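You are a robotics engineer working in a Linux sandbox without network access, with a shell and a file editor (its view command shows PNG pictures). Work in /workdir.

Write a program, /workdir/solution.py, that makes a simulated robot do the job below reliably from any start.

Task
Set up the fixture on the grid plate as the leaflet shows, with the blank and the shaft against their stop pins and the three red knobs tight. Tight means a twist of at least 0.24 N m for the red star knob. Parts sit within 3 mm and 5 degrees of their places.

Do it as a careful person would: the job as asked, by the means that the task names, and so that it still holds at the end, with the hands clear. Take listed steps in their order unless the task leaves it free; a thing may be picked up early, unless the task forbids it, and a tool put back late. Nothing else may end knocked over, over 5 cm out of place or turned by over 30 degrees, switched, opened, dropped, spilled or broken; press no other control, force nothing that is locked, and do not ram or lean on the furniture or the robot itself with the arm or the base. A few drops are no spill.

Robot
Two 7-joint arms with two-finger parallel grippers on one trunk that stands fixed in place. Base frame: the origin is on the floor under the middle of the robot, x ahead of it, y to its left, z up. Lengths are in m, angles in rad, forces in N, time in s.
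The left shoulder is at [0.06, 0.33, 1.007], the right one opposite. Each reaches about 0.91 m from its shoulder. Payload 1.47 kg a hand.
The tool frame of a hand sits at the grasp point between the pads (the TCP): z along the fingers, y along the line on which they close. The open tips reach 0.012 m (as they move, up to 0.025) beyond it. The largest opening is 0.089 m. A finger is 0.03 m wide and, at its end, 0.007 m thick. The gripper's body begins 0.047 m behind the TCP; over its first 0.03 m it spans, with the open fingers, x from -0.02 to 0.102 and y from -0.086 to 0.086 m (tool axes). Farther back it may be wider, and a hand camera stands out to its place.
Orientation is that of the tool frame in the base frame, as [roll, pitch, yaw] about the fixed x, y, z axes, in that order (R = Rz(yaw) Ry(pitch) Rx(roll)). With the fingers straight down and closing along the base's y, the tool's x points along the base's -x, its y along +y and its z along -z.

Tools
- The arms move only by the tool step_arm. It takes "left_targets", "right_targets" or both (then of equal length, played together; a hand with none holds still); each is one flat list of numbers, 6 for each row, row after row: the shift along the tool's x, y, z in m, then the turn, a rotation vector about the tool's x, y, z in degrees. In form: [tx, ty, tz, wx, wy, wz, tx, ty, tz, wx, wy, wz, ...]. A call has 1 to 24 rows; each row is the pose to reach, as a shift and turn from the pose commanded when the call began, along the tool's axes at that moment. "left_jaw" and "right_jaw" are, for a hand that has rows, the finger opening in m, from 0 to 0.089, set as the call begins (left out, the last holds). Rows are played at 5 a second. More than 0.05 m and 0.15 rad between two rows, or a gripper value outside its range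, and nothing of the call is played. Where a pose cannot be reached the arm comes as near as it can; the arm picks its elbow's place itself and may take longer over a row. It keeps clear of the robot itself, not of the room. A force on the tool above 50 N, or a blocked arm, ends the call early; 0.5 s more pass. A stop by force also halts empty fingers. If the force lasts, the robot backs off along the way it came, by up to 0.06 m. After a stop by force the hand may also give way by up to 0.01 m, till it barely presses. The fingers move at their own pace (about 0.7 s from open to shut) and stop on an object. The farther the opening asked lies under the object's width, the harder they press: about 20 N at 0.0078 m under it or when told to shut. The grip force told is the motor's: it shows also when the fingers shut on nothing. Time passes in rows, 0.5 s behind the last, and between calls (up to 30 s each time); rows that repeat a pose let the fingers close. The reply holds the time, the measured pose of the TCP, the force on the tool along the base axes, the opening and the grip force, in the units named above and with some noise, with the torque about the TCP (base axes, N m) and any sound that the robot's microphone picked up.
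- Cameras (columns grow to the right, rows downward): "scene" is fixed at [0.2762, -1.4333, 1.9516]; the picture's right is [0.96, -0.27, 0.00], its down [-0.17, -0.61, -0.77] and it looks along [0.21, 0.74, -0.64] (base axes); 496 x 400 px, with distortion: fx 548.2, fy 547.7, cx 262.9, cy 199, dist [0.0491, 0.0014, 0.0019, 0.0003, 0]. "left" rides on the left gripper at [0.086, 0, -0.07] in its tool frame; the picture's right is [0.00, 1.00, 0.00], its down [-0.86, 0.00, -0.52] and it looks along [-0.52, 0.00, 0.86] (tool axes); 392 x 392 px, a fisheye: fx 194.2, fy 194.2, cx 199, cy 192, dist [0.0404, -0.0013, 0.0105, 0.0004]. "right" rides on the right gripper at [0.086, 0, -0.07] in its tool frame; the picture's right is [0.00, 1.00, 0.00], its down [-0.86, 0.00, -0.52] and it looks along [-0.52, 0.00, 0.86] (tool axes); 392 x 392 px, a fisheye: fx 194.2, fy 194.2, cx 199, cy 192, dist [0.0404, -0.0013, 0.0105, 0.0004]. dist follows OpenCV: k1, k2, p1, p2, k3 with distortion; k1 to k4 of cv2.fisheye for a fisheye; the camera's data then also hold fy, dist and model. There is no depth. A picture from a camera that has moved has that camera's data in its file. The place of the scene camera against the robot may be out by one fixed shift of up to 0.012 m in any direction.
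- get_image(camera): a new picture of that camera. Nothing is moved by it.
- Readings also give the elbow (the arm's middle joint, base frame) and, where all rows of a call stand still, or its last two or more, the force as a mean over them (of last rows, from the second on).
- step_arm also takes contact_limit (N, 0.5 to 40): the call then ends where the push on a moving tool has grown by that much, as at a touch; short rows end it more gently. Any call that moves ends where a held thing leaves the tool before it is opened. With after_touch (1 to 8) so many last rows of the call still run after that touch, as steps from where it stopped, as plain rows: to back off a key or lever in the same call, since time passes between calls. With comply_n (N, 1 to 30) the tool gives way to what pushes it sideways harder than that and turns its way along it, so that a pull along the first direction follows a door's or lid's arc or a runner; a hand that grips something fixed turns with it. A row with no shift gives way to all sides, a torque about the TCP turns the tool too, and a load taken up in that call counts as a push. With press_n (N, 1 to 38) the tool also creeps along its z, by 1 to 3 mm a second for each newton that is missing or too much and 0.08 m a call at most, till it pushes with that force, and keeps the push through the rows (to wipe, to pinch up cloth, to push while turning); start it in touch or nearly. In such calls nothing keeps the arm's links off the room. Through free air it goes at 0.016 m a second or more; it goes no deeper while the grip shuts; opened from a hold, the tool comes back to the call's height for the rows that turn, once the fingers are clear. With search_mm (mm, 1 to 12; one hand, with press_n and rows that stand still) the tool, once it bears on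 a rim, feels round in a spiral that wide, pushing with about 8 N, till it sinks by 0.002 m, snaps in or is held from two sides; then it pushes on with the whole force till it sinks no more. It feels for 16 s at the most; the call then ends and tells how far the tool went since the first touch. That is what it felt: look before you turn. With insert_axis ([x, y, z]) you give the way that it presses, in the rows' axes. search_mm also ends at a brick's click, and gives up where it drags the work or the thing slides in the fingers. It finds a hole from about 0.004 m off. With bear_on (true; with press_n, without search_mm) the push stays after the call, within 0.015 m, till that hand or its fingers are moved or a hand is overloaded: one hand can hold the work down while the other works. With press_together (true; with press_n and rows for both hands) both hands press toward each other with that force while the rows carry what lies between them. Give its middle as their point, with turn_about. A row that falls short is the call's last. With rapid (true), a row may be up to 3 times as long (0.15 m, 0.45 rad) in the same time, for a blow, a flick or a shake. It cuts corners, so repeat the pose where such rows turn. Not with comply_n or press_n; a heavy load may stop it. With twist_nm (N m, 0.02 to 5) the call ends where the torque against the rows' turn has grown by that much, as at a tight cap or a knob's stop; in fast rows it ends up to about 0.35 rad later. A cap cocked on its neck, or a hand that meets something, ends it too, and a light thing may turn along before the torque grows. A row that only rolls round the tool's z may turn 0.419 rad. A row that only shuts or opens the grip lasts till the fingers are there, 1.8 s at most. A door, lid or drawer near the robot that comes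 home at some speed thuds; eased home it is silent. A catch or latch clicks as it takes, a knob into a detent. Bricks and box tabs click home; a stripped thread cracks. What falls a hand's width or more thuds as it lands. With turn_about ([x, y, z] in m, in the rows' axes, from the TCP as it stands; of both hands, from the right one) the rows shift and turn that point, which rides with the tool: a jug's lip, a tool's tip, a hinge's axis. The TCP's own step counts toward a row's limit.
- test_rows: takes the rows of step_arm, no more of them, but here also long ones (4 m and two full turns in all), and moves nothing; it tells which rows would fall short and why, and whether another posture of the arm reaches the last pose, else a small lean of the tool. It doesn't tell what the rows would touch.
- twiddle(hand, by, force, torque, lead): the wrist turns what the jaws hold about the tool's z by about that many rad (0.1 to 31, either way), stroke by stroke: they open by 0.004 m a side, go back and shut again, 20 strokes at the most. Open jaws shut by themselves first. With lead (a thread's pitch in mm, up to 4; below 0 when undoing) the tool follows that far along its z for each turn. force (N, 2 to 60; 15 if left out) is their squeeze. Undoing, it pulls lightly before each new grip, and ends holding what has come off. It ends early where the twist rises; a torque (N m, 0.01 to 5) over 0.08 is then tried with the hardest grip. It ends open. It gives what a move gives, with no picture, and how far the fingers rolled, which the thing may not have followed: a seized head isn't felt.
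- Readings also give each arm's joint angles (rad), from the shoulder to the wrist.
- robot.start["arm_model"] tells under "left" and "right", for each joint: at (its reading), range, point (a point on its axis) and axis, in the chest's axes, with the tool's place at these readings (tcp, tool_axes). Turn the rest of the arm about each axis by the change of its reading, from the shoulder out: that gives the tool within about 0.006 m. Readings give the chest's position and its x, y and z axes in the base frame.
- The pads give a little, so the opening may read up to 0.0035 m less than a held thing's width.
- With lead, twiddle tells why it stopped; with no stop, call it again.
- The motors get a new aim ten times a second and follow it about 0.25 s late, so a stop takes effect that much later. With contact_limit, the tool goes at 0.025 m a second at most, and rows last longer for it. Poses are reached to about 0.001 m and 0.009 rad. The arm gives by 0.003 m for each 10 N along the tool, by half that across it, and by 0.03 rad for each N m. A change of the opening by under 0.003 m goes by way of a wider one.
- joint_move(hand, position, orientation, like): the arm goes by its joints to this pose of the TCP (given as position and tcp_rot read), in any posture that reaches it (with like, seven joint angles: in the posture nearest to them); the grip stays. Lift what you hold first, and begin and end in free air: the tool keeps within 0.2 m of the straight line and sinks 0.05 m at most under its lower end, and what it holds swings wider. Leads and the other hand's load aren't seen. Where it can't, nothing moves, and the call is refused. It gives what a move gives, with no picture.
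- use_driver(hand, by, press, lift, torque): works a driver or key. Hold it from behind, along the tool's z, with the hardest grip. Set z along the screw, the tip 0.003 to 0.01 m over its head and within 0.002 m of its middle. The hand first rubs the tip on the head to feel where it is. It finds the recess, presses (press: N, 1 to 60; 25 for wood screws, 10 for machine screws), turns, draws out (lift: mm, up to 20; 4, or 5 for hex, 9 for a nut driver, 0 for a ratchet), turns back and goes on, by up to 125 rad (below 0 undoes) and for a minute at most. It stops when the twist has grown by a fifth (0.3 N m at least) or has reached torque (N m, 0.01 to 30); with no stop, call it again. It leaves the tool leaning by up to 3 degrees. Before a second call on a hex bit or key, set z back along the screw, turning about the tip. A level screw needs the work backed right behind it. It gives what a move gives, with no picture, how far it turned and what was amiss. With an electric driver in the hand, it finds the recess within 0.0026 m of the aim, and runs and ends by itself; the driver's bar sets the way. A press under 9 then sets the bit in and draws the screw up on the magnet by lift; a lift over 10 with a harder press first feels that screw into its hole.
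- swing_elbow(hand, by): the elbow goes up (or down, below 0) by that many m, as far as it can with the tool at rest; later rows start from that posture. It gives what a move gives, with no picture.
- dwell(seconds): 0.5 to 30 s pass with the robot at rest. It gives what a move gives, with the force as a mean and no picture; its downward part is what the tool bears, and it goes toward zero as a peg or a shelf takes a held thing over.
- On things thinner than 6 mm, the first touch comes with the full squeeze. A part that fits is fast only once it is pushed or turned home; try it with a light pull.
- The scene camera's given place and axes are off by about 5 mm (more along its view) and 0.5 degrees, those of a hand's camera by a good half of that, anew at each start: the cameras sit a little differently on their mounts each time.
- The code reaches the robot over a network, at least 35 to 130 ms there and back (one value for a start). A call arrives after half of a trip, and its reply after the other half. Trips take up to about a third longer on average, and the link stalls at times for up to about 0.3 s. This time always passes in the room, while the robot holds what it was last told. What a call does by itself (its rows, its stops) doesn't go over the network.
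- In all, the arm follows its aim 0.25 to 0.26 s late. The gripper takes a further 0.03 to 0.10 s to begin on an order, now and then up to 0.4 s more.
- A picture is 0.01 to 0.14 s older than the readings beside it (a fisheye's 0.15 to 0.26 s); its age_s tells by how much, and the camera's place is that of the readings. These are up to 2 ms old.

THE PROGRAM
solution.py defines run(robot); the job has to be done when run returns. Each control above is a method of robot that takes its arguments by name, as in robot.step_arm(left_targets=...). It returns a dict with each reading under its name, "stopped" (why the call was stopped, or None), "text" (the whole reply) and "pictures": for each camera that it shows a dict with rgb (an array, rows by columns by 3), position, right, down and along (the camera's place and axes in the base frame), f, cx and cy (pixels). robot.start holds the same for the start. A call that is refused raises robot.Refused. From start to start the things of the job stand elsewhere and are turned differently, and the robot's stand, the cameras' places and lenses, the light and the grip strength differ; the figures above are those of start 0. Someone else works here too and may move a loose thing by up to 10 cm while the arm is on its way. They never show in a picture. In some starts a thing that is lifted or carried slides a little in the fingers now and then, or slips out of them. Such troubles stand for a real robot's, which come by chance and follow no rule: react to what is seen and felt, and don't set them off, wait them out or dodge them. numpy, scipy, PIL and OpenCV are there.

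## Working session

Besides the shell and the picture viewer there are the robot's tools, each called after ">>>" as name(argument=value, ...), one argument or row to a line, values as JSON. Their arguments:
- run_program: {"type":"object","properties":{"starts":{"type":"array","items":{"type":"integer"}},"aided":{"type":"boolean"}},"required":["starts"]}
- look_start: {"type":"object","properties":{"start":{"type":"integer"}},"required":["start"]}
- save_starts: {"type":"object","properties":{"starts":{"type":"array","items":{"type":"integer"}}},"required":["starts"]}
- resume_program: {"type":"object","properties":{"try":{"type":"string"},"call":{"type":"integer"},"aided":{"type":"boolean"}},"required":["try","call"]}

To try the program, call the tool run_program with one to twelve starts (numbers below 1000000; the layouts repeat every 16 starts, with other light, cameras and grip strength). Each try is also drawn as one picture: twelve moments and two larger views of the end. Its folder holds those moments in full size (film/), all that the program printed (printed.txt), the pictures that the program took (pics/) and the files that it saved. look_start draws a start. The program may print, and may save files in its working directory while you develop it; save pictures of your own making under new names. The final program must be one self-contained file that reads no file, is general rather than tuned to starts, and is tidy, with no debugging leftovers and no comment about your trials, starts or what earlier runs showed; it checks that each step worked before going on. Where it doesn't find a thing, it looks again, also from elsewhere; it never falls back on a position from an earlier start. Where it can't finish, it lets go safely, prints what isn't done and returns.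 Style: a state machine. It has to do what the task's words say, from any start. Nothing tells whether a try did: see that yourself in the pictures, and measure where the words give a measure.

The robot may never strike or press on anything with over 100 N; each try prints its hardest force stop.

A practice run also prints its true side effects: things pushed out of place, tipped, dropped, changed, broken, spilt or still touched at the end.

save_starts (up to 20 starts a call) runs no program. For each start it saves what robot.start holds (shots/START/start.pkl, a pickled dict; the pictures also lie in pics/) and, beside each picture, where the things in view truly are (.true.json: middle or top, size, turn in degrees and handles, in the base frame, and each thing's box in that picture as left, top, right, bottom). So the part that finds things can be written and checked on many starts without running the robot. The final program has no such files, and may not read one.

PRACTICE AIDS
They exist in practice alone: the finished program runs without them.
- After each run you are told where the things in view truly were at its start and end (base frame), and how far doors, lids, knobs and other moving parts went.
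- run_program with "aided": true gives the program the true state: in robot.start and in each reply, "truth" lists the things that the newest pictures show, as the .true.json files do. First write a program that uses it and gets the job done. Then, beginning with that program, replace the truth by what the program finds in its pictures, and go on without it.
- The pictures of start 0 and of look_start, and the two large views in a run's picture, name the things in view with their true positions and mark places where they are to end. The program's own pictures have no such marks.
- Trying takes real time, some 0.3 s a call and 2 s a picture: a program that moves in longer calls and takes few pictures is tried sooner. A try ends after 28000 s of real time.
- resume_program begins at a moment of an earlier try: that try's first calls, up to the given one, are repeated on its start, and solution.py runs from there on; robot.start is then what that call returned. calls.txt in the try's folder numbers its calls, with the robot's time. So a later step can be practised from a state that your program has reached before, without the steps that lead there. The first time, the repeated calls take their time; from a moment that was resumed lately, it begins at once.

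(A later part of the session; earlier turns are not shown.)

```bash
cd /workdir; cp sol_029.py solution.py; for s in 143 128 138 142; do echo == $s; grep "^M \|^twists" runs/030_start$s/log.txt | sed -n '/seated/,$p' | tail -10 | cut -c1-420; done
```

```text
== 143
M seatedN    t1270 blank ( 1.4  0.7 -1.6)  0.0 | strap ( 1.0  0.4 -1.4) -0.3 | strap (-0.8  0.2 -2.0) -0.1
twists [0.0, 0.14, 0.22, 0.2, 0.22, 0.23, 0.27, 0.12, 0.16, 0.25, 0.25, 0.21, 0.14, 0.14, 0.18, 0.15, 0.09, 0.16, 0.1, 0.1, 0.11, 0.17, 0.14, 0.26, 0.31, 0.28, 0.18, 0.25, 0.26, 0.18, 0.34, 0.26, 0.26, 0.36, 0.24, 0.16, 0.36, 0.33] 24.5
M tightF     t1326 blank ( 1.3  0.3 -1.5)  1.3 | strap ( 0.7  0.0 -0.9) -0.3 | strap (-0.8  0.2 -1.8)  0.4
twists [0.0, 0.08, 0.18, 0.11, 0.09, 0.13, 0.14, 0.19, 0.17, 0.22, 0.16, 0.15, 0.19, 0.13, 0.19, 0.21, 0.22, 0.21, 0.22, 0.1, 0.18, 0.19, 0.24, 0.2, 0.3, 0.22, 0.25, 0.26, 0.26, 0.29, 0.28, 0.33, 0.35] 22.3
M tightN     t1379 blank ( 1.2  0.6 -1.3)  1.3 | strap ( 0.9  0.4 -0.6) -1.0 | strap (-0.7  0.5 -1.8)  0.7
twists [0.0, 0.22, 0.27, 0.2, 0.33, 0.4] 24.0
M tightF     t1410 blank ( 1.1  0.5 -1.5)  1.4 | strap ( 1.1  0.1 -1.2) -0.6 | strap (-0.7  0.3 -1.9)  0.8
twists [0.0, 0.26, 0.35, 0.29, 0.31, 0.33] 23.9
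M tightN     t1441 blank ( 1.1  0.5 -1.4)  1.4 | strap ( 0.7  0.2 -0.7) -0.5 | strap (-0.8  0.3 -1.7)  0.8
M rested     t1542 blank ( 1.3  0.6 -1.4)  1.3 | strap ( 1.2  0.2 -1.0) -0.8 | strap (-0.6  0.5 -1.8)  0.7
== 128
M seatedN    t1194 blank ( 0.7  0.8 -1.1) -0.3 | strap ( 0.2  0.2 -0.4)  0.0 | strap (-0.2  0.4 -0.9) -0.2
twists [0.0, 0.14, 0.25, 0.25, 0.16, 0.16, 0.17, 0.16, 0.18, 0.13, 0.16, 0.17, 0.2, 0.16, 0.15, 0.16, 0.11, 0.06, 0.1, 0.06, 0.08, 0.14, 0.22, 0.2, 0.18, 0.31, 0.31] 21.7
M tightF     t1238 blank ( 0.7  0.4 -1.1)  0.1 | strap ( 0.5 -0.1 -0.4)  0.3 | strap (-0.1  0.5 -1.0)  0.0
twists [0.0, 0.15, 0.15, 0.18, 0.2, 0.14, 0.19, 0.21, 0.23, 0.19, 0.17, 0.25, 0.18, 0.23, 0.24, 0.24, 0.29, 0.24, 0.29, 0.29, 0.29, 0.32, 0.34] 24.2
M tightN     t1278 blank ( 0.7  0.6 -1.3)  0.0 | strap ( 0.3  0.0 -0.5)  0.3 | strap (-0.1  0.6 -0.8) -0.1
twists [0.0, 0.21, 0.32, 0.28, 0.29, 0.26, 0.24, 0.29, 0.25, 0.27, 0.27, 0.32, 0.22, 0.34, 0.25, 0.27, 0.18, 0.27, 0.26, 0.22, 0.11, 0.26, 0.2, 0.18, 0.07, 0.16, 0.03, 0.15, 0.13, 0.14, 0.17, 0.14, 0.14, 0.14, 0.17, 0.17, 0.35, 0.19, 0.18, 0.36, 0.35] 23.4
M tightF     t1332 blank ( 1.1  0.7 -1.4)  1.1 | strap ( 0.3 -0.9 -0.6)  1.5 | strap (-0.1  0.5 -0.9)  0.0
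twists [0.0, 0.31, 0.33] 23.4
M tightN     t1355 blank ( 0.9  0.7 -1.5)  1.1 | strap ( 0.3 -0.9 -0.8)  1.6 | strap (-0.2  0.6 -1.1)  0.0
M rested     t1455 blank ( 0.8  0.7 -1.3)  1.1 | strap ( 0.2 -0.9 -0.4)  1.5 | strap (-0.3  0.5 -0.6) -0.0
== 138
M seatedF    t1189 blank ( 1.0  0.2 -0.9) -0.5 | strap ( 0.1 -0.6 -0.3)  0.3 | strap ( 0.3 -0.4 -1.2) -0.6
twists [0.0, 0.14, 0.09, 0.12, 0.17, 0.18, 0.15, 0.08, 0.18, 0.13, 0.14, 0.07, 0.15, 0.14, 0.13, 0.13, 0.12, 0.21, 0.17, 0.2, 0.17, 0.24, 0.23, 0.24, 0.19, 0.28, 0.21, 0.25, 0.28, 0.29, 0.26, 0.29, 0.21, 0.35, 0.26, 0.38, 0.36] 28.1
M tightN     t1241 blank ( 1.1 -0.1 -1.3)  0.1 | strap ( 0.1 -0.3 -0.1) -0.1 | strap (-0.1  0.2 -1.7)  0.5
twists [0.0, 0.11, 0.12, 0.17, 0.23, 0.22, 0.15, 0.26, 0.22, 0.28, 0.28, 0.25, 0.32, 0.35] 27.6
M tightF     t1275 blank ( 0.9  0.1 -1.2)  0.5 | strap ( 0.1 -0.9 -0.2)  0.9 | strap (-0.0  0.3 -1.7)  0.4
twists [0.0, 0.14, 0.17, 0.27, 0.23, 0.29, 0.29, 0.34, 0.33] 28.1
M tightN     t1309 blank ( 0.8  0.2 -1.0)  0.8 | strap ( 0.1 -0.9 -0.2)  0.6 | strap (-0.3  0.4 -1.4)  0.4
twists [0.0, 0.21, 0.23, 0.19, 0.1, 0.13, 0.1, 0.06, 0.02, 0.12, 0.02, 0.14, 0.21, 0.12, 0.2, 0.31, 0.27, 0.33, 0.26, 0.3, 0.41, 0.29, 0.31, 0.45, 0.44] 27.9
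M tightF     t1354 blank ( 0.6  0.5 -0.8)  1.5 | strap ( 0.2 -0.8  0.0)  0.2 | strap (-0.3  0.3 -1.2)  0.8
M rested     t1454 blank ( 0.8  0.5 -1.1)  1.5 | strap ( 0.4 -0.8 -0.2)  0.2 | strap (-0.3  0.4 -1.6)  0.7
== 142
M seatedF    t1213 blank ( 1.4  0.1 -1.5) -0.1 | strap (-0.9 -0.4 -0.5)  0.2 | strap (-0.4  0.4 -1.5) -0.9
twists [0.0, 0.1, 0.06, 0.17, 0.12, 0.16, 0.19, 0.19, 0.16, 0.2, 0.22, 0.19, 0.19, 0.19, 0.21, 0.17, 0.23, 0.22, 0.21, 0.24, 0.26, 0.19, 0.17, 0.28, 0.26, 0.25, 0.24, 0.23, 0.23, 0.24, 0.24, 0.21, 0.17, 0.12, 0.13, 0.16, 0.17, 0.22, 0.22, 0.25, 0.26, 0.28, 0.27, 0.33, 0.29, 0.32, 0.35] 20.0
M tightN     t1284 blank ( 1.4  0.1 -1.4) -0.1 | strap (-1.0 -0.4 -0.5) -0.1 | strap (-0.3  0.7 -1.2) -0.5
twists [0.0, 0.17, 0.1, 0.16, 0.03, 0.14, 0.15, 0.16, 0.3, 0.27, 0.24, 0.22, 0.23, 0.37, 0.13, 0.22, 0.33, 0.35] 21.5
M tightF     t1325 blank ( 1.2  0.4 -1.3)  0.2 | strap (-1.1 -0.8 -0.4)  0.4 | strap (-0.3  0.6 -1.2) -0.5
twists [0.0, 0.22, 0.26, 0.23, 0.24, 0.18, 0.21, 0.17, 0.23, 0.2, 0.19, 0.14, 0.16, 0.11, 0.25, 0.25, 0.32, 0.33] 21.2
M tightN     t1364 blank ( 1.3  0.4 -1.3)  0.3 | strap (-0.7 -0.8 -0.7)  0.3 | strap (-0.3  0.6 -1.3) -0.3
twists [0.0, 0.2, 0.25, 0.14, 0.22, 0.2, 0.21, 0.24, 0.19, 0.22, 0.17, 0.17, 0.06, 0.07, 0.1, 0.13, 0.17, 0.22, 0.35, 0.27, 0.19, 0.37, 0.23, 0.37, 0.24, 0.37, 0.37] 22.2
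M tightF     t1413 blank ( 1.0  0.6 -1.4)  0.7 | strap (-0.7 -1.0 -0.6)  0.1 | strap (-0.2  0.5 -1.5) -0.3
M rested     t1514 blank ( 1.2  0.6 -1.3)  0.7 | strap (-0.6 -1.0 -0.6)  0.2 | strap (-0.2  0.5 -1.3) -0.4
```

```bash
cd /workdir && awk '/^== tighten/{n++} n==1' runs/030_start143/log.txt | cut -c1-200 | head -90
```

```text
== tighten the star knob at row 2, column 3
  #650 1273.3 step r n10 [0.7766, 0.0041, 0.906] [63.1, 39.9, -0.2] F[-0.1, 0.1, 1.0] T[0.03, -0.02, -0.01] o0.0471 g0.1 q[0.0, 1.0, 0.6, 1.1, 0.0, 0.6, -0.9] {'right_jaw': 0.047}  
  #651 1276.5 step r n9 [0.7754, 0.0029, 0.8559] [63.2, 39.9, -0.3] F[0.5, 0.0, 0.7] T[0.03, -0.01, 0.01] o0.0471 g0.0 q[-0.0, 1.1, 0.6, 1.2, 0.0, 0.5, -0.9] {'contact_limit': 5}  
  #652 1277.7 step r n3 [0.7754, 0.0029, 0.8559] [63.2, 39.9, -0.3] F[1.0, -0.6, -0.9] T[-0.05, 0.03, -0.02] o0.0471 g0.0 q[0.0, 1.1, 0.6, 1.2, 0.0, 0.5, -0.9]   
  #653 1278.9 step r n3 [0.7752, 0.0021, 0.8549] [63.2, 39.9, -0.3] F[-0.6, 0.6, -1.3] T[0.01, 0.01, 0.0] o0.0471 g0.1 q[-0.0, 1.1, 0.6, 1.2, 0.0, 0.5, -0.9]   
  #654 1280.2 step r n3 [0.7755, 0.0024, 0.855] [63.1, 39.9, -0.3] F[-0.5, -0.3, -0.6] T[0.02, 0.03, 0.02] o0.0471 g0.0 q[-0.0, 1.1, 0.6, 1.2, 0.0, 0.5, -0.9]   
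  #655 1281.6 step r n2 [0.7759, 0.0021, 0.8553] [63.2, 39.8, -0.3] F[0.2, -0.9, 0.1] T[-0.09, -0.04, 0.01] o0.0358 g23.6 q[-0.0, 1.1, 0.6, 1.2, 0.0, 0.5, -0.9] {'right_jaw': 0.0}  
  #656 1282.5 step r n1 [0.7757, 0.0022, 0.8553] [62.5, 39.9, -0.4] F[1.8, 1.6, 0.1] T[0.05, 0.1, 0.13] o0.0358 g23.5 q[0.0, 1.0, 0.6, 1.2, 0.0, 0.5, -0.9]   
  #657 1283.3 step r n1 [0.7757, 0.0022, 0.8553] [61.1, 39.9, -0.1] F[-1.8, -1.0, 1.4] T[-0.08, -0.14, 0.23] o0.0358 g24.8 q[0.0, 1.0, 0.6, 1.2, 0.0, 0.5, -0.9]   
  #658 1284.2 step r n1 [0.7755, 0.0023, 0.8553] [60.4, 39.9, -0.1] F[0.8, -0.1, -0.3] T[0.09, -0.06, 0.19] o0.0358 g24.1 q[0.0, 1.0, 0.6, 1.2, 0.0, 0.5, -0.9]   
  #659 1285.0 step r n1 [0.7753, 0.0024, 0.8554] [59.5, 40.1, -0.3] F[-1.1, -0.4, 2.3] T[-0.04, -0.08, 0.23] o0.0358 g23.8 q[0.0, 1.0, 0.6, 1.2, 0.0, 0.5, -0.9]   
  #660 1285.8 step r n1 [0.775, 0.0024, 0.8554] [58.3, 40.2, -0.4] F[1.1, 0.6, 0.8] T[0.0, -0.07, 0.22] o0.0358 g24.4 q[0.0, 1.0, 0.6, 1.2, 0.0, 0.4, -0.8]   
  #661 1286.8 step r n1 [0.7751, 0.0025, 0.8555] [57.3, 40.0, -0.1] F[0.9, -0.3, 2.0] T[-0.07, -0.04, 0.26] o0.0358 g23.7 q[0.0, 1.0, 0.6, 1.2, 0.0, 0.4, -0.8]   
  #662 1287.6 step r n1 [0.7748, 0.0027, 0.8555] [56.2, 40.2, -0.3] F[6.0, 3.2, 0.0] T[0.08, 0.03, 0.09] o0.0358 g23.9 q[0.0, 1.0, 0.5, 1.2, 0.0, 0.4, -0.8]   
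  #663 1288.5 step r n1 [0.7748, 0.0027, 0.8554] [55.2, 40.2, 0.0] F[1.2, -0.3, 1.6] T[0.0, 0.03, 0.15] o0.0358 g23.9 q[0.0, 1.0, 0.5, 1.3, 0.0, 0.4, -0.8]   
  #664 1289.4 step r n1 [0.7747, 0.0027, 0.8553] [54.5, 40.2, -0.1] F[0.3, 0.0, 2.9] T[0.0, -0.02, 0.25] o0.0358 g23.5 q[0.0, 1.0, 0.5, 1.3, 0.0, 0.4, -0.8]   
  #665 1290.2 step r n1 [0.7745, 0.0028, 0.8552] [53.4, 40.2, -0.3] F[1.2, -0.3, 4.2] T[0.01, -0.07, 0.24] o0.0358 g23.6 q[0.1, 1.0, 0.5, 1.3, 0.0, 0.4, -0.7]   
  #666 1291.3 step r n1 [0.7745, 0.0032, 0.8552] [52.1, 40.0, -0.3] F[1.1, -2.1, 2.7] T[-0.01, 0.01, 0.19] o0.0358 g23.8 q[0.1, 1.0, 0.5, 1.3, 0.0, 0.4, -0.7]   
  #667 1292.1 step r n1 [0.7743, 0.0031, 0.8551] [51.2, 40.2, -0.3] F[5.3, 2.1, 0.0] T[0.04, 0.01, 0.11] o0.0358 g23.9 q[0.1, 1.0, 0.5, 1.3, 0.0, 0.3, -0.7]   
  #668 1292.9 step r n1 [0.7742, 0.0032, 0.855] [50.3, 40.4, -0.3] F[3.2, 0.1, 2.5] T[0.07, 0.01, 0.12] o0.0356 g23.9 q[0.1, 1.0, 0.5, 1.3, 0.0, 0.3, -0.7]   
  #669 1293.8 step r n1 [0.7741, 0.0032, 0.8549] [49.0, 39.9, 0.0] F[2.5, -0.5, 2.5] T[0.01, 0.02, 0.16] o0.0356 g24.3 q[0.1, 1.0, 0.4, 1.3, 0.0, 0.3, -0.6]   
  #670 1294.6 step r n1 [0.7741, 0.0035, 0.8549] [48.1, 39.9, -0.1] F[2.5, -0.5, 2.2] T[0.0, -0.01, 0.13] o0.0356 g23.5 q[0.1, 0.9, 0.4, 1.3, 0.0, 0.3, -0.6]   
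  #671 1295.5 step r n1 [0.7739, 0.0036, 0.8549] [47.1, 40.0, -0.2] F[3.7, 0.6, 0.4] T[0.06, -0.02, 0.07] o0.0356 g24.3 q[0.1, 0.9, 0.4, 1.3, 0.0, 0.3, -0.6]   
  #672 1296.3 step r n1 [0.7738, 0.0036, 0.8549] [46.3, 40.0, -0.3] F[2.6, -1.4, 1.3] T[-0.01, 0.0, 0.13] o0.0356 g23.8 q[0.1, 0.9, 0.4, 1.3, 0.0, 0.3, -0.6]   
  #673 1297.1 step r n1 [0.7736, 0.0038, 0.8549] [45.0, 40.1, -0.4] F[1.9, -0.8, 2.0] T[0.03, 0.0, 0.08] o0.0353 g23.4 q[0.1, 0.9, 0.4, 1.3, 0.0, 0.3, -0.5]   
  #674 1298.0 step r n1 [0.7735, 0.0038, 0.8549] [44.0, 40.1, -0.1] F[2.1, -0.6, 1.1] T[0.03, -0.08, 0.08] o0.0353 g23.4 q[0.2, 0.9, 0.4, 1.3, 0.1, 0.3, -0.5]   
  #675 1298.8 step r n1 [0.7733, 0.0038, 0.8548] [43.2, 40.2, -0.1] F[4.8, -0.1, 1.0] T[0.07, 0.1, 0.08] o0.0353 g23.8 q[0.2, 0.9, 0.4, 1.4, 0.1, 0.3, -0.5]   
  #676 1299.6 step r n1 [0.7732, 0.0037, 0.8548] [42.3, 40.3, -0.1] F[1.8, -1.5, 1.5] T[0.04, -0.02, 0.15] o0.0353 g23.7 q[0.2, 0.9, 0.3, 1.4, 0.1, 0.2, -0.5]   
  #677 1300.5 step r n1 [0.7731, 0.0039, 0.8549] [41.4, 40.0, -0.4] F[5.7, -0.2, -0.1] T[-0.08, 0.06, 0.1] o0.0351 g24.0 q[0.2, 0.9, 0.3, 1.4, 0.1, 0.2, -0.5]   
  #678 1301.4 step r n1 [0.773, 0.0041, 0.8549] [40.5, 39.9, -0.4] F[0.0, -2.8, 2.3] T[0.11, 0.01, 0.24] o0.0351 g24.3 q[0.2, 0.9, 0.3, 1.4, 0.1, 0.2, -0.4]   
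  #679 1302.2 step r n1 [0.7729, 0.0042, 0.8549] [39.3, 39.9, -0.3] F[1.3, -3.6, 3.2] T[-0.05, -0.17, 0.28] o0.0351 g24.1 q[0.2, 0.9, 0.3, 1.4, 0.1, 0.2, -0.4]   
  #680 1303.1 step r n1 [0.7727, 0.0044, 0.8549] [38.6, 40.0, -0.4] F[-0.4, -3.9, 2.8] T[0.03, -0.14, 0.26] o0.0351 g23.1 q[0.2, 0.9, 0.3, 1.4, 0.1, 0.2, -0.4]   
  #681 1303.9 step r n1 [0.7726, 0.0046, 0.8548] [37.5, 40.0, -0.6] F[6.6, 0.7, -0.2] T[-0.09, 0.01, 0.14] o0.0351 g24.1 q[0.3, 0.9, 0.2, 1.4, 0.1, 0.2, -0.4]   
  #682 1304.8 step r n1 [0.7725, 0.0047, 0.8549] [36.7, 39.9, -0.5] F[7.0, 0.3, 0.3] T[-0.18, -0.06, 0.21] o0.0351 g24.2 q[0.3, 0.9, 0.2, 1.4, 0.1, 0.2, -0.3]   
  #683 1305.6 step r n1 [0.7724, 0.0048, 0.8549] [35.3, 39.9, -0.4] F[3.2, -4.1, 2.9] T[0.11, -0.05, 0.21] o0.0351 g24.3 q[0.3, 0.9, 0.2, 1.4, 0.1, 0.2, -0.3]   
  #684 1306.6 step r n1 [0.7722, 0.005, 0.8547] [34.6, 40.0, -0.6] F[-0.6, -3.6, 3.6] T[0.05, -0.11, 0.16] o0.0351 g24.0 q[0.3, 0.9, 0.2, 1.4, 0.1, 0.2, -0.3]   
  #685 1307.5 step r n1 [0.7721, 0.0051, 0.8547] [33.6, 40.0, -0.4] F[-0.1, -4.0, 3.7] T[-0.09, -0.18, 0.31] o0.0351 g23.6 q[0.3, 0.9, 0.1, 1.4, 0.1, 0.2, -0.3]   
  #686 1308.3 step r n1 [0.7721, 0.0053, 0.8547] [32.6, 39.8, -0.4] F[6.7, 1.0, 0.1] T[-0.19, -0.11, 0.23] o0.0351 g23.9 q[0.3, 0.9, 0.1, 1.4, 0.1, 0.2, -0.2]   
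  #687 1309.1 step r n1 [0.7721, 0.0055, 0.8546] [31.6, 40.0, -0.6] F[7.8, 0.6, 0.0] T[-0.13, -0.13, 0.22] o0.0351 g24.2 q[0.4, 0.9, 0.1, 1.4, 0.1, 0.2, -0.2]   
  #688 1310.0 step r n1 [0.7722, 0.0056, 0.8546] [30.6, 39.8, -0.4] F[-0.4, -4.6, 4.0] T[-0.02, -0.08, 0.33] o0.0351 g23.6 q[0.4, 0.9, 0.1, 1.4, 0.1, 0.2, -0.2]   
  #689 1310.9 step r n1 [0.772, 0.0056, 0.8545] [29.5, 40.3, -0.3] F[3.8, 0.3, 1.0] T[-0.03, -0.19, 0.22] o0.0351 g24.0 q[0.4, 0.9, 0.1, 1.4, 0.1, 0.2, -0.2]   
  #690 1311.8 step r n1 [0.7718, 0.0057, 0.8545] [28.7, 40.4, -0.4] F[14.1, 3.4, 0.0] T[0.03, -0.24, 0.12] o0.0351 g23.8 q[0.4, 0.9, 0.0, 1.4, 0.1, 0.2, -0.1]   
  #691 1312.6 step r n1 [0.7718, 0.0058, 0.8545] [27.5, 40.1, -0.2] F[0.0, -2.8, 3.8] T[0.01, -0.13, 0.34] o0.0354 g24.2 q[0.4, 0.9, 0.0, 1.4, 0.1, 0.2, -0.1]   
  #692 1313.4 step r n1 [0.7715, 0.0061, 0.8544] [26.4, 40.3, -0.3] F[2.2, -2.0, 2.0] T[0.1, -0.04, 0.3] o0.0354 g24.5 q[0.5, 0.9, -0.0, 1.4, 0.1, 0.2, -0.1]   
twists [0.0, 0.14, 0.22, 0.2, 0.22, 0.23, 0.27, 0.12, 0.16, 0.25, 0.25, 0.21, 0.14, 0.14, 0.18, 0.15, 0.09, 0.16, 0.1, 0.1, 0.11, 0.17, 0.14, 0.26, 0.31, 0.28, 0.18, 0.25, 0.26, 0.18, 0.34, 0.26, 0.26
  #693 1315.5 step r n2 [0.7714, 0.0061, 0.8544] [26.5, 40.4, -0.3] F[0.2, 0.4, 0.1] T[0.01, 0.01, -0.01] o0.0468 g0.1 q[0.5, 0.9, -0.0, 1.4, 0.1, 0.2, -0.1] {'right_jaw': 0.047}  
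  #694 1317.5 step r n7 [0.7712, 0.0076, 0.9049] [25.7, 40.0, 0.2] F[-0.3, -0.1, -0.4] T[-0.03, 0.04, 0.04] o0.0468 g0.1 q[0.5, 0.8, -0.0, 1.4, 0.1, 0.3, -0.1]   
  #695 1319.6 step r n7 [0.7137, -0.0885, 0.8904] [27.2, 30.0, -0.3] F[-0.9, -0.7, 0.1] T[-0.03, 0.02, -0.01] o0.0884 g0.1 q[0.3, 0.5, 0.1, 1.7, 0.1, 0.3, -0.2] {'right_jaw': 0.089}  
  #696 pic 100 right
  #697 1321.8 step r n7 [0.6136, -0.0503, 0.8892] [26.5, 29.9, 0.2] F[0.3, -1.0, -0.3] T[-0.02, 0.01, -0.02] o0.0884 g0.0 q[0.5, 0.3, -0.0, 2.1, 0.0, 0.2, -0.0] {'right_jaw': 0.089}  
  #698 pic 101 right
  #699 1324.0 step r n7 [0.64, 0.0539, 0.8865] [26.8, 30.1, -0.1] F[-0.3, 0.1, 0.2] T[-0.01, 0.0, 0.0] o0.0884 g0.0 q[0.7, 0.6, -0.1, 1.7, -0.1, 0.3, 0.2] {'right_jaw': 0.089}  
  #700 pic 102 right
  #701 1326.2 step r n7 [0.7218, 0.0044, 0.8894] [26.8, 29.9, -0.0] F[0.8, 0.1, 0.5] T[-0.01, 0.03, 0.02] o0.0884 g0.1 q[0.5, 0.7, -0.0, 1.5, 0.0, 0.4, -0.0] {'right_jaw': 0.089}  
  #702 pic 103 right
M tightF     t1326 blank ( 1.3  0.3 -1.5)  1.3 | strap ( 0.7  0.0 -0.9) -0.3 | strap (-0.8  0.2 -1.8)  0.4
== choose the star knob at row 2, column 3
== choose_knob the star knob at row 2, column 3
```

```bash
cd /workdir && cat src/d_parts.py
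```

```text
# ---------------------------------------------------------------- the parts

PEG_LENGTH, PEG_RADIUS = 0.012, 0.005
STUD_HEIGHT, STUD_RADIUS = 0.068, 0.004
CLAMP_LEVEL = 0.048
RACK_THICKNESS = 0.020
CRADLE_LEVEL = 0.008
GROOVE = 0.012
EDGE_SPACING = 0.002
X, Y = np.eye(3)[:2]


def grid(x, y, z, spacing):
    """Points that fill a box given by three ranges, any of which may be a single value."""
    axes = [np.linspace(min(r), max(r), int(np.ceil(np.ptp(r) / spacing)) + 1) for r in (x, y, z)]
    return np.stack(np.meshgrid(*axes), -1).reshape(-1, 3)


class Shape:
    """A rigid thing as it shows in pictures: edges (each between two faces), round barrels, and paint."""

    def __init__(self):
        self.edges = np.zeros((0, 4, 3))
        self.barrels, self.paints = [], []
        self.eave = None

    def _add(self, points, tangents, face_a, face_b):
        rows = np.stack(np.broadcast_arrays(points, tangents, face_a, face_b), 1)
        self.edges = np.vstack([self.edges, rows])
        return self

    def line(self, a, b, face_a, face_b):
        a, b = np.asarray(a, float), np.asarray(b, float)
        count = max(2, int(np.linalg.norm(b - a) / EDGE_SPACING))
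        share = (np.arange(count)[:, None] + 0.5) / count
        return self._add(a + share * (b - a), unit(b - a), unit(face_a), unit(face_b))

    def prism(self, profile, half, axes):
        """A counter-clockwise profile in the first two of the axes, drawn out along the third."""
        axes = np.array(axes, float)
        corners = np.array(profile) @ axes[:2]
        sides = [np.array([q[1] - p[1], p[0] - q[0]]) @ axes[:2] for p, q in zip(profile, profile[1:] + profile[:1])]
        for k, corner in enumerate(corners):
            self.line(corner - half * axes[2], corner + half * axes[2], sides[k - 1], sides[k])
            for end in (axes[2], -axes[2]):
                self.line(corner + half * end, corners[(k + 1) % len(corners)] + half * end, sides[k], end)
        return self

    def box(self, half_x, half_y, height):
        return self.prism([(-half_x, 0), (half_x, 0), (half_x, height), (-half_x, height)], half_y, [X, UP, Y])

    def ring(self, radius, z, cap=0, bore=False, frame=Pose()):
        """A circle round the frame's z: the rim of a cap (+1 top, -1 bottom), a bore, or a painted line."""
        points, tangents = circle((0, 0, z), radius, max(16, int(2 * np.pi * radius / EDGE_SPACING)))
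        outward = np.cross(tangents, UP) @ frame.R.T
        face = cap * frame.R[:, 2] if cap else outward
        return self._add(frame(points), tangents @ frame.R.T, face if bore else outward, face)

    def cylinder(self, radius, low, high, frame=Pose(), top=True):
        self.barrels.append((frame, radius, low, high))
        self.ring(radius, low, cap=-1, frame=frame)
        return self.ring(radius, high, cap=1, frame=frame) if top else self

    def overhang(self, z, half_x, half_y):
        """The underside of the body, which hides from above what stands out below it."""
        self.eave = (z, half_x, half_y)
        return self

    def paint(self, colour, points, normals=None):
        """Points that show in a colour: on a face with these normals, or, without any, from all sides."""
        self.paints.append((colour, points, None if normals is None else np.broadcast_to(normals, points.shape)))
        return self

    def paint_band(self, colour, radius, z):
        points, tangents = circle((0, 0, z), radius, 24)
        return self.paint(colour, points, np.cross(tangents, UP))

    def paint_cap(self, colour, radius, z, cap):
        return self.paint(colour, circle((0, 0, z), radius, 16)[0], cap * UP)

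    def surface(self):
        """Points on the edges and the barrels."""
        hoops = [frame(circle(z * UP, radius, 18)[0]) for frame, radius, low, high in self.barrels
                 for z in np.arange(low, high, 0.004)]
        return np.vstack([self.edges[:, 0], *hoops])

    def _exposed(self, points, eye):
        if self.eave is None or eye[2] <= self.eave[0]:
            return np.ones(len(points), bool)
        z, *half = self.eave
        crossing = points + (eye - points) * ((z - points[:, [2]]) / (eye[2] - points[:, [2]] + 1e-9))
        return (points[:, 2] > z - 1e-6) | (np.sum((crossing[:, :2] / half) ** 2, 1) > 1.1)

    def outline(self, pose, eye):
        """Points and tangents (base frame) of the edges that face the eye."""
        eye = pose.inv()(eye)
        sight = unit(eye - self.edges[:, 0])
        facing = np.maximum(np.sum(sight * self.edges[:, 2], 1), np.sum(sight * self.edges[:, 3], 1)) > 0.05
        points, tangents = [self.edges[facing, 0]], [self.edges[facing, 1]]
        for frame, radius, low, high in self.barrels:
            x, y, _ = frame.inv()(eye)
            if np.hypot(x, y) > 1.5 * radius:
                z = np.arange(low + EDGE_SPACING / 2, high, EDGE_SPACING)
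                for angle in np.arctan2(y, x) + np.array([-1, 1]) * np.arccos(radius / np.hypot(x, y)):
                    points.append(frame(np.outer(z, UP) + radius * np.array([np.cos(angle), np.sin(angle), 0])))
                    tangents.append(np.tile(frame.R[:, 2], (len(z), 1)))
        points, tangents = np.vstack(points), np.vstack(tangents)
        keep = self._exposed(points, eye)
        return pose(points[keep]), tangents[keep] @ pose.R.T

    def patches(self, pose, eye):
        """The painted points (base frame) that face the eye: (colour, points)."""
        eye = pose.inv()(eye)
        for colour, points, normals in self.paints:
            keep = self._exposed(points, eye)
            if normals is not None:
                keep &= np.sum(unit(eye - points) * normals, 1) > 0.45
            if keep.any():
                yield colour, pose(points[keep])


class Kind:
    """A kind of part, lying one way. Its origin is in the middle of the face that it stands on.

    low and high bound its body; period is the turn about z after which it looks the same (0: any).
    """

    def __init__(self, name, shape, low, high, period, pegs=(), frame=Pose(), upright=None):
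        self.name, self.shape, self.period, self.frame = name, shape, period, frame
        self.low, self.high = np.array(low), np.array(high)
        self.middle = (self.low + self.high)[2] / 2
        self.pegs = pegs
        for peg in pegs:
            shape.cylinder(PEG_RADIUS, -PEG_LENGTH, 0, Pose(peg), top=False).overhang(0, *self.high[:2])
        self.points = frame(shape.surface())
        self.upright, self.fallen = upright or self, []

    def may_fall(self, *ways, middle=None):
        """Adds ways to lie: (side that is down, side ahead, period).

        The side ahead is the one to roll it onto next, on the way to standing upright.
        """
        self.middle = middle or self.middle
        for down, ahead, period in ways:
            R = np.array([ahead, np.cross(ahead, down), -down])
            middle, points = R @ (self.middle * UP), self.points @ R.T
            frame = Pose(-np.r_[middle[:2], points[:, 2].min()], R)
            points = frame(self.points)
            fallen = Kind(self.name, self.shape, points.min(0), points.max(0), period, frame=frame, upright=self)
            fallen.middle = frame(self.middle * UP)[2]
            self.fallen.append(fallen)
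        return self

    def outline(self, pose, eye):
        return self.shape.outline(pose * self.frame, eye)

    def patches(self, pose, eye):
        return self.shape.patches(pose * self.frame, eye)


ON_SIDE, ON_HEAD = (X, -UP, 360), (UP, X, 0)


def banded(name, radius, height, metal, colour, band):
    shape = Shape().cylinder(radius, 0, height - 0.0015, top=False).ring(radius - 0.0003, height - 0.0015, cap=1)
    shape.ring(radius, band[0]).ring(radius, band[1]).paint_band(colour, radius, np.mean(band))
    shape.paint_cap(metal, 0.5 * radius, height, 1).paint_cap(metal, 0.8 * radius, 0, -1)
    if band[0] > 0.010:
        shape.paint_band(metal, radius, band[0] / 2)
    kind = Kind(name, shape, (-radius, -radius, 0), (radius, radius, height), 0, [(0, 0, 0)])
    return kind.may_fall(ON_SIDE, ON_HEAD)


PAD = banded('rest pad', 0.012, 0.012, 'black', 'red', (0.003, 0.009))
PIN = banded('stop pin', 0.008, 0.028, 'grey', 'blue', (0.0208, 0.025))
POST = banded('heel post', 0.009, 0.048, 'black', 'yellow', (0.036, 0.043))
VEE = Kind('vee block',
           Shape().prism([(-0.038, 0), (0.038, 0), (0.038, 0.0275), (0.016, 0.0275), (0, GROOVE), (-0.016, 0.0275),
                          (-0.038, 0.0275)], 0.010, [Y, UP, X])
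           .paint('black', grid((-0.007, 0.007), (-0.034, 0.034), (0.004, 0.009), 0.005)),
           (-0.010, -0.038, 0), (0.010, 0.038, 0.028), 180, [(0, -PITCH, 0), (0, PITCH, 0)]
           ).may_fall(ON_SIDE, (UP, X, 180), (Y, -UP, 360))
BLANK = Kind('blank', Shape().box(0.050, 0.028, 0.036)
             .paint('grey', grid((-0.046, 0.046), (-0.024, 0.024), (0.018,), 0.008)),
             (-0.050, -0.028, 0), (0.050, 0.028, 0.036), 180).may_fall((Y, X, 180), (X, -UP, 180))
SHAFT = Kind('shaft', Shape().cylinder(0.015, -0.070, 0.070, Pose(0.015 * UP, turn(np.pi / 2 * Y)))
             .paint('grey', grid((-0.066, 0.066), (-0.008, 0.008), (0.015,), 0.008)),
             (-0.070, -0.015, 0), (0.070, 0.015, 0.030), 180)
STRAP = Kind('strap clamp',
             Shape().prism([(-0.040, 0), (0.036, 0), (0.036, 0.005), (0.016, 0.012), (-0.040, 0.012)],
                           0.012, [X, UP, Y])
             .ring(0.004, 0.012, cap=1, bore=True).ring(0.004, 0, cap=-1, bore=True)
             .line((0.016, -0.012, 0), (0.016, 0.012, 0), -UP, -UP)
             .paint('steel', grid((-0.036, 0.032), (-0.008, 0.008), (0.003,), 0.016)),
             (-0.040, -0.012, 0), (0.036, 0.012, 0.012), 360
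             ).may_fall((UP, -X, 360), (-X, -UP, 360), (Y, -X, 360), (-Y, -X, 360))
KNOB = Kind('star knob',
            Shape().cylinder(0.0172, 0.008, 0.021).cylinder(0.009, 0, 0.008, top=False).overhang(0.008, 0.017, 0.017)
            .ring(0.004, 0.022, cap=1, bore=True).ring(0.004, 0, cap=-1, bore=True)
            .paint_band('red', 0.016, 0.015).paint_cap('red', 0.007, 0.022, 1).paint_cap('red', 0.013, 0.008, -1)
            .paint_band('yellow', 0.009, 0.003).paint_cap('yellow', 0.0065, 0, -1),
            (-0.018, -0.018, 0), (0.018, 0.018, 0.022), 0).may_fall(ON_SIDE, ON_HEAD, middle=0.015)


def block(name, half_x, half_y, height):
    return Kind(name, Shape().box(half_x, half_y, height), (-half_x, -half_y, 0), (half_x, half_y, height), 180)


RACK = block('rack', 0.082, 0.1237, RACK_THICKNESS)
CRADLE = block('cradle', 0.080, 0.025, 0.012)
PLATE = block('plate', *PLATE_HALF, PLATE_THICKNESS)
PLATE_CLAMP = block('plate clamp', 0.012, 0.011, 0.013)
BENCH = Kind('bench', Shape(), (-1, -1, -0.02), (1, 1, 0), 180)
STUD = Kind('stud', Shape(), (-STUD_RADIUS, -STUD_RADIUS, 0), (STUD_RADIUS, STUD_RADIUS, STUD_HEIGHT), 0)
FLOORS = (BENCH, PLATE, RACK, CRADLE)
RACK_SLOTS = ([(PAD, (-0.0582, y)) for y in (0.102, 0.051, 0.0)] + [(PIN, (-0.0582, y)) for y in (-0.051, -0.102)]
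              + [(PIN, (0.0, y)) for y in (0.102, 0.051)] + [(POST, (0.0, y)) for y in (0.0, -0.051, -0.102)]
              + [(VEE, (0.0595, y)) for y in (0.060, -0.060)])


class Thing:
    """A part, or something in the way, where it was last seen."""

    def __init__(self, kind, pose):
        self.kind, self.pose = kind, pose
        self.centre = pose(kind.middle * UP)
        self.corners = pose(box_corners(kind.low, kind.high))
        self.top = self.corners[:, 2].max()

    def gap(self, points, height_scale=1.0):
        """How far points are from the thing and the space under it (negative inside)."""
        low, high = self.kind.low, self.kind.high
        local = self.pose.inv()(points)
        rounding = 0.0 if self.kind.period else high[0]
        outside = np.abs(local[:, :2] - (low + high)[:2] / 2) - (high - low)[:2] / 2 + rounding
        beside = np.hypot(*np.maximum(outside, 0).T) + np.minimum(outside.max(1), 0) - rounding
        top = np.minimum(high[2], GROOVE + np.abs(local[:, 1])) if self.kind is VEE else high[2]
        above = height_scale * (local[:, 2] - top)
        return np.hypot(np.maximum(beside, 0), np.maximum(above, 0)) + np.minimum(np.maximum(beside, above), 0)


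# ---------------------------------------------------------------- finding parts in pictures

SLIDE = np.eye(6)[[0, 1]]
SLIDE_AND_TURN = np.eye(6)[[0, 1, 5]]
ALL_BUT_ROLL = np.eye(6)[[0, 1, 2, 4, 5]]
ALL_WAYS = np.eye(6)


def distinct(view, points, tangents):
    """Which outline points a picture can tell apart: of edges that run together in it, the nearest."""
    uv = view.project(points)
    along = unit(view.project(points + 2e-4 * tangents) - uv)
    depth = np.linalg.norm(points - view.camera.p, axis=1)
    together = (cdist(uv, uv) < 2.8) & (np.abs(along @ along.T) > 0.8)
    return ~np.any(together & (depth[:, None] - depth > 0.0025), 1)


def fit(kind, pose, views, freedoms=None, reaches=(4, 2.5, 1.5, 1.5), floor=-np.inf):
    """Moves the pose along the freedoms (rows: shift, turn) till its outline lies on the pictures' edges.

    Edges under the level `floor` are left out. Returns the pose and the share of its outline that
    the pictures bear out.
    """
    if freedoms is None:
        freedoms = SLIDE_AND_TURN if kind.period else SLIDE
    support = 0.0
    for reach in reaches:
        slopes, offsets, weights, shown = [], [], [], 0
        for view in views:
            points, tangents = kind.outline(pose, view.camera.p)
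            keep = view.sees(view.project(points)) & (points[:, 2] > floor + 0.001)
            points, tangents = points[keep], tangents[keep]
            if not len(points):
                continue
            keep = distinct(view, points, tangents)
            points, tangents = points[keep], tangents[keep]
            found, across, weight = find_edges(view, points, tangents, reach)
            uv = view.project(points)
            moved = [points + 1e-4 * (f[:3] + np.cross(f[3:], points - pose.p)) for f in freedoms]
            slopes.append(np.column_stack([np.sum((view.project(m) - uv) * across, 1) / 1e-4 for m in moved]))
            offsets.append(np.sum((found - uv) * across, 1))
            weights.append(weight)
            shown += len(points)
        if shown < 12:
            return pose, 0.0
        slopes, offsets, weights = np.vstack(slopes), np.concatenate(offsets), np.concatenate(weights)
        stiffness = np.diag([0.3 / 0.003 ** 2 if np.any(f[:3]) else 0.3 / 0.1 ** 2 for f in freedoms])
        step = np.zeros(len(freedoms))
        for _ in range(6):
            w = weights / (1 + ((offsets - slopes @ step) / (reach / 3)) ** 2)
            step = np.linalg.solve((slopes.T * w) @ slopes + stiffness, (slopes.T * w) @ offsets)
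        twist = step @ freedoms
        pose = pose.turned(twist[3:]).shifted(twist[:3])
        support = np.sum(weights * (np.abs(offsets - slopes @ step) < 1.0)) / shown
    return pose, support


def likeness(kind, pose, views):
    """How well the pictures show a kind's colours at a pose, from 0 to 1; each colour counts alike."""
    shares = {}
    for view in views:
        for colour, points in kind.patches(pose, view.camera.p):
            uv = view.project(points)
            shares.setdefault(colour, []).extend(colourfulness(sample(view.rgb, uv[view.sees(uv)]), colour))
    means = [np.mean(values) for values in shares.values() if len(values) > 2]
    return np.mean(means) if means else 0.0


class Chart:
    """Some pictures laid onto one level: their edges, with the direction as a doubled angle, and their colours."""

    CELL = 0.0015

    def __init__(self, views, level, low, high, colours):
        self.x, self.y = (np.arange(a, b, self.CELL) for a, b in zip(low, high))
        total, count = 0, 0
        for view in views:
            rgb, seen = view.from_above(self.x, self.y, level)
            soft = cv2.GaussianBlur(np.sqrt(rgb + 0.05), (0, 0), 0.7)
            dx, dy = (cv2.Sobel(soft, cv2.CV_32F, *order) / 8 for order in ((0, 1), (1, 0)))
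            xx, xy, yy = (np.mean(a * b, -1) for a, b in ((dx, dx), (dx, dy), (dy, dy)))
            edges = np.dstack([xx - yy, 2 * xy]) / (xx + yy + 0.012 ** 2)[..., None]
            seen = cv2.erode(seen.astype(np.uint8), np.ones((5, 5), np.uint8))[..., None]
            total = total + np.dstack([edges, *(colourfulness(rgb, colour) for colour in colours)]) * seen
            count = count + seen
        self.layers = cv2.split((total / np.maximum(count, 1)).astype(np.float32))

    def match(self, layer, points, weights):
        """For each place of the chart, the weighted mean of a layer at points relative to that place."""
        size = int(np.abs(points[:, :2]).max() / self.CELL) + 2
        kernel = np.zeros((2 * size + 1, 2 * size + 1), np.float32)
        np.add.at(kernel, tuple((np.round(points[:, :2] / self.CELL).astype(int) + size).T), weights / len(points))
        return cv2.filter2D(self.layers[layer], -1, kernel, borderType=cv2.BORDER_CONSTANT)


def hunt(kind, level, views, low, high, count):
    """The likeliest poses of a kind that stands on a level within a rectangle: (score, pose)."""
    points, tangents = kind.outline(Pose(), 5 * UP)
    keep = (np.abs(tangents[:, 2]) < 0.8) & (points[:, 2] > np.median(points[:, 2]) - 0.009)
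    points, tangents = points[keep], tangents[keep]
    patches = list(kind.patches(Pose(), 5 * UP))
    margin = np.abs(points[:, :2]).max()
    chart = Chart(views, level + np.median(points[:, 2]), np.array(low[:2]) - margin, np.array(high[:2]) + margin,
                  [colour for colour, _ in patches])
    x, y = np.meshgrid(chart.x, chart.y, indexing='ij')
    best, best_yaw = np.full(x.shape, -1.0), np.zeros(x.shape)
    for yaw in np.arange(0, kind.period or 1, np.clip(np.degrees(0.0035 / margin), 2, 10)):
        R = yawed(yaw).T
        tx, ty = unit((tangents @ R)[:, :2]).T
        score = chart.match(0, points @ R, ty * ty - tx * tx) + chart.match(1, points @ R, -2 * tx * ty)
        if patches:
            paint = np.mean([chart.match(2 + k, spots @ R, 1.0) for k, (_, spots) in enumerate(patches)], 0)
            score = 0.65 * score + 0.35 * paint
        best_yaw[score > best] = yaw
        best = np.maximum(best, score)
    best[(x < low[0]) | (x > high[0]) | (y < low[1]) | (y > high[1])] = -1
    found = []
    while len(found) < count and best.max() > 0:
        at = np.unravel_index(best.argmax(), best.shape)
        found.append((best[at], flat(x[at], y[at], level, best_yaw[at])))
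        best[np.hypot(x - x[at], y - y[at]) < 0.012] = -1
    return found


def implausibility(thing, things):
    """A loss of merit for a thing that would hang in the air, reach into other things, or lean on nothing."""
    points = thing.pose(thing.kind.points)
    body = points[(thing.pose * thing.kind.frame).inv()(points)[:, 2] > -1e-6]
    nearest, next_nearest = sorted(other.gap(points).min() for other in things)[:2]
    hanging = nearest - CRADLE_LEVEL * (thing.kind is SHAFT)
    sunk = -min(other.gap(body).min() for other in things if other.kind is not CRADLE)
    unpropped = thing.kind is thing.kind.upright and thing.pose.tilt > 6 and next_nearest > 0.004
    return 25 * np.clip(max(hanging, sunk) - 0.003, 0, 0.005) + 0.1 * unpropped


def appraise(thing, views, things, freedoms=None, reaches=(4, 2.5, 1.5, 1.5)):
    """A thing fitted to the pictures, with a merit that is near 1 if it is really there: (merit, Thing)."""
    pose, support = fit(thing.kind, thing.pose, views, freedoms, reaches)
    thing = Thing(thing.kind, pose)
    thing.note = (support, likeness(thing.kind, pose, views), implausibility(thing, things))  #D
    paint = min(likeness(thing.kind, pose, views), support + 0.35)
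    return 0.6 * support + 0.4 * paint - implausibility(thing, things), thing


def best_first(rated):
    return sorted(rated, key=lambda item: -item[0])


def rests(kind, floor):
    """The ways and levels in which a kind may come to rest on a floor."""
    if kind.pegs:
        yield kind, floor.top + PEG_LENGTH
    if kind is SHAFT and floor.kind is BENCH:
        yield kind, floor.top + CRADLE_LEVEL
    if kind in (SHAFT, BLANK) and floor.kind is PLATE:
        yield kind, floor.top + (VEE if kind is SHAFT else PAD).high[2]
    if not kind.pegs or floor.kind in (PLATE, RACK):
        yield kind, floor.top
    for way in kind.fallen:
        yield way, floor.top


def propped(kind, floor, views, low, high):
    """The likeliest poses of a long kind that leans on the edge of a raised floor, with one end on the bench."""
    along = np.argmax((kind.high - kind.low)[:2])
    half, bench = kind.high[along], floor.pose.p[2]
    if half < 0.02 or kind.high[2] > half or np.any(low >= high):
        return
    for _, pose in hunt(kind, (bench + floor.top) / 2, views, low, high, 12):
        for end in (pose.R[:, along], -pose.R[:, along]):
            raised, lowered = floor.gap(pose.p + np.outer([half, -half], end))
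            for degrees in (18, 30) if raised < 0.003 and lowered > 0.015 else ():
                leaning = pose.turned(np.radians(degrees) * np.cross(end, UP), pose(kind.middle * UP))
                yield Thing(kind, leaning.shifted((bench - leaning(kind.points)[:, 2].min()) * UP))


def seek(kind, views, low, high, things, likely=(), fallen=True):
    """Where within a rectangle, apart from the known things, a part of a kind may be and how it lies.

    The likely things are tried as well. Returns (merit, Thing) for places that differ, best first.
    """
    solid = [other for other in things if other.kind is kind or other.kind not in FLOORS + (STUD,)]

    def is_new(thing):
        return all(other.gap(thing.centre[None])[0] > (0.002 if other.kind is kind else -0.002) for other in solid)

    guesses, leaning = list(likely), []
    for floor in (thing for thing in things if thing.kind in FLOORS + (BLANK,)):
        a = np.maximum(low[:2], floor.corners.min(0)[:2] - 0.01)
        b = np.minimum(high[:2], floor.corners.max(0)[:2] + 0.01)
        for way, level in rests(kind, floor):
            if np.all(a < b) and (fallen or way is kind):
                guesses += list(filter(is_new, (Thing(way, pose) for _, pose in hunt(way, level, views, a, b, 12))))[:5]
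        for way in [kind] + kind.fallen if fallen and floor.kind in (PLATE, RACK) else []:
            leaning += list(filter(is_new, propped(way, floor, views, a - 0.02, b + 0.02)))[:6]
    rated = []
    for _, guess in best_first(appraise(guess, views, things, reaches=(4, 2)) for guess in guesses)[:7]:
        turns = [yaw for yaw in (0, -2, 2, 180) if abs(yaw) < max(guess.kind.period, 1)]
        rated += best_first(appraise(Thing(guess.kind, guess.pose * flat(0, 0, 0, yaw)), views, things)
                            for yaw in turns)[:1]
    leaning = best_first(appraise(guess, views, things, ALL_WAYS, (5, 3)) for guess in leaning)[:4]
    for _, guess in rated + leaning if fallen else []:
        merit, thing = appraise(guess, views, things, ALL_WAYS, (5, 4, 3, 2.5, 1.5, 1.5))
        rated.append((merit - 0.05, thing))
    seek.rated = best_first(rated)  #D
    found = []
    for merit, thing in best_first(rated):
        if is_new(thing) and all(other.gap(thing.centre[None])[0] > 0.002 for _, other in found):
            found.append((merit, thing))
    return found
```

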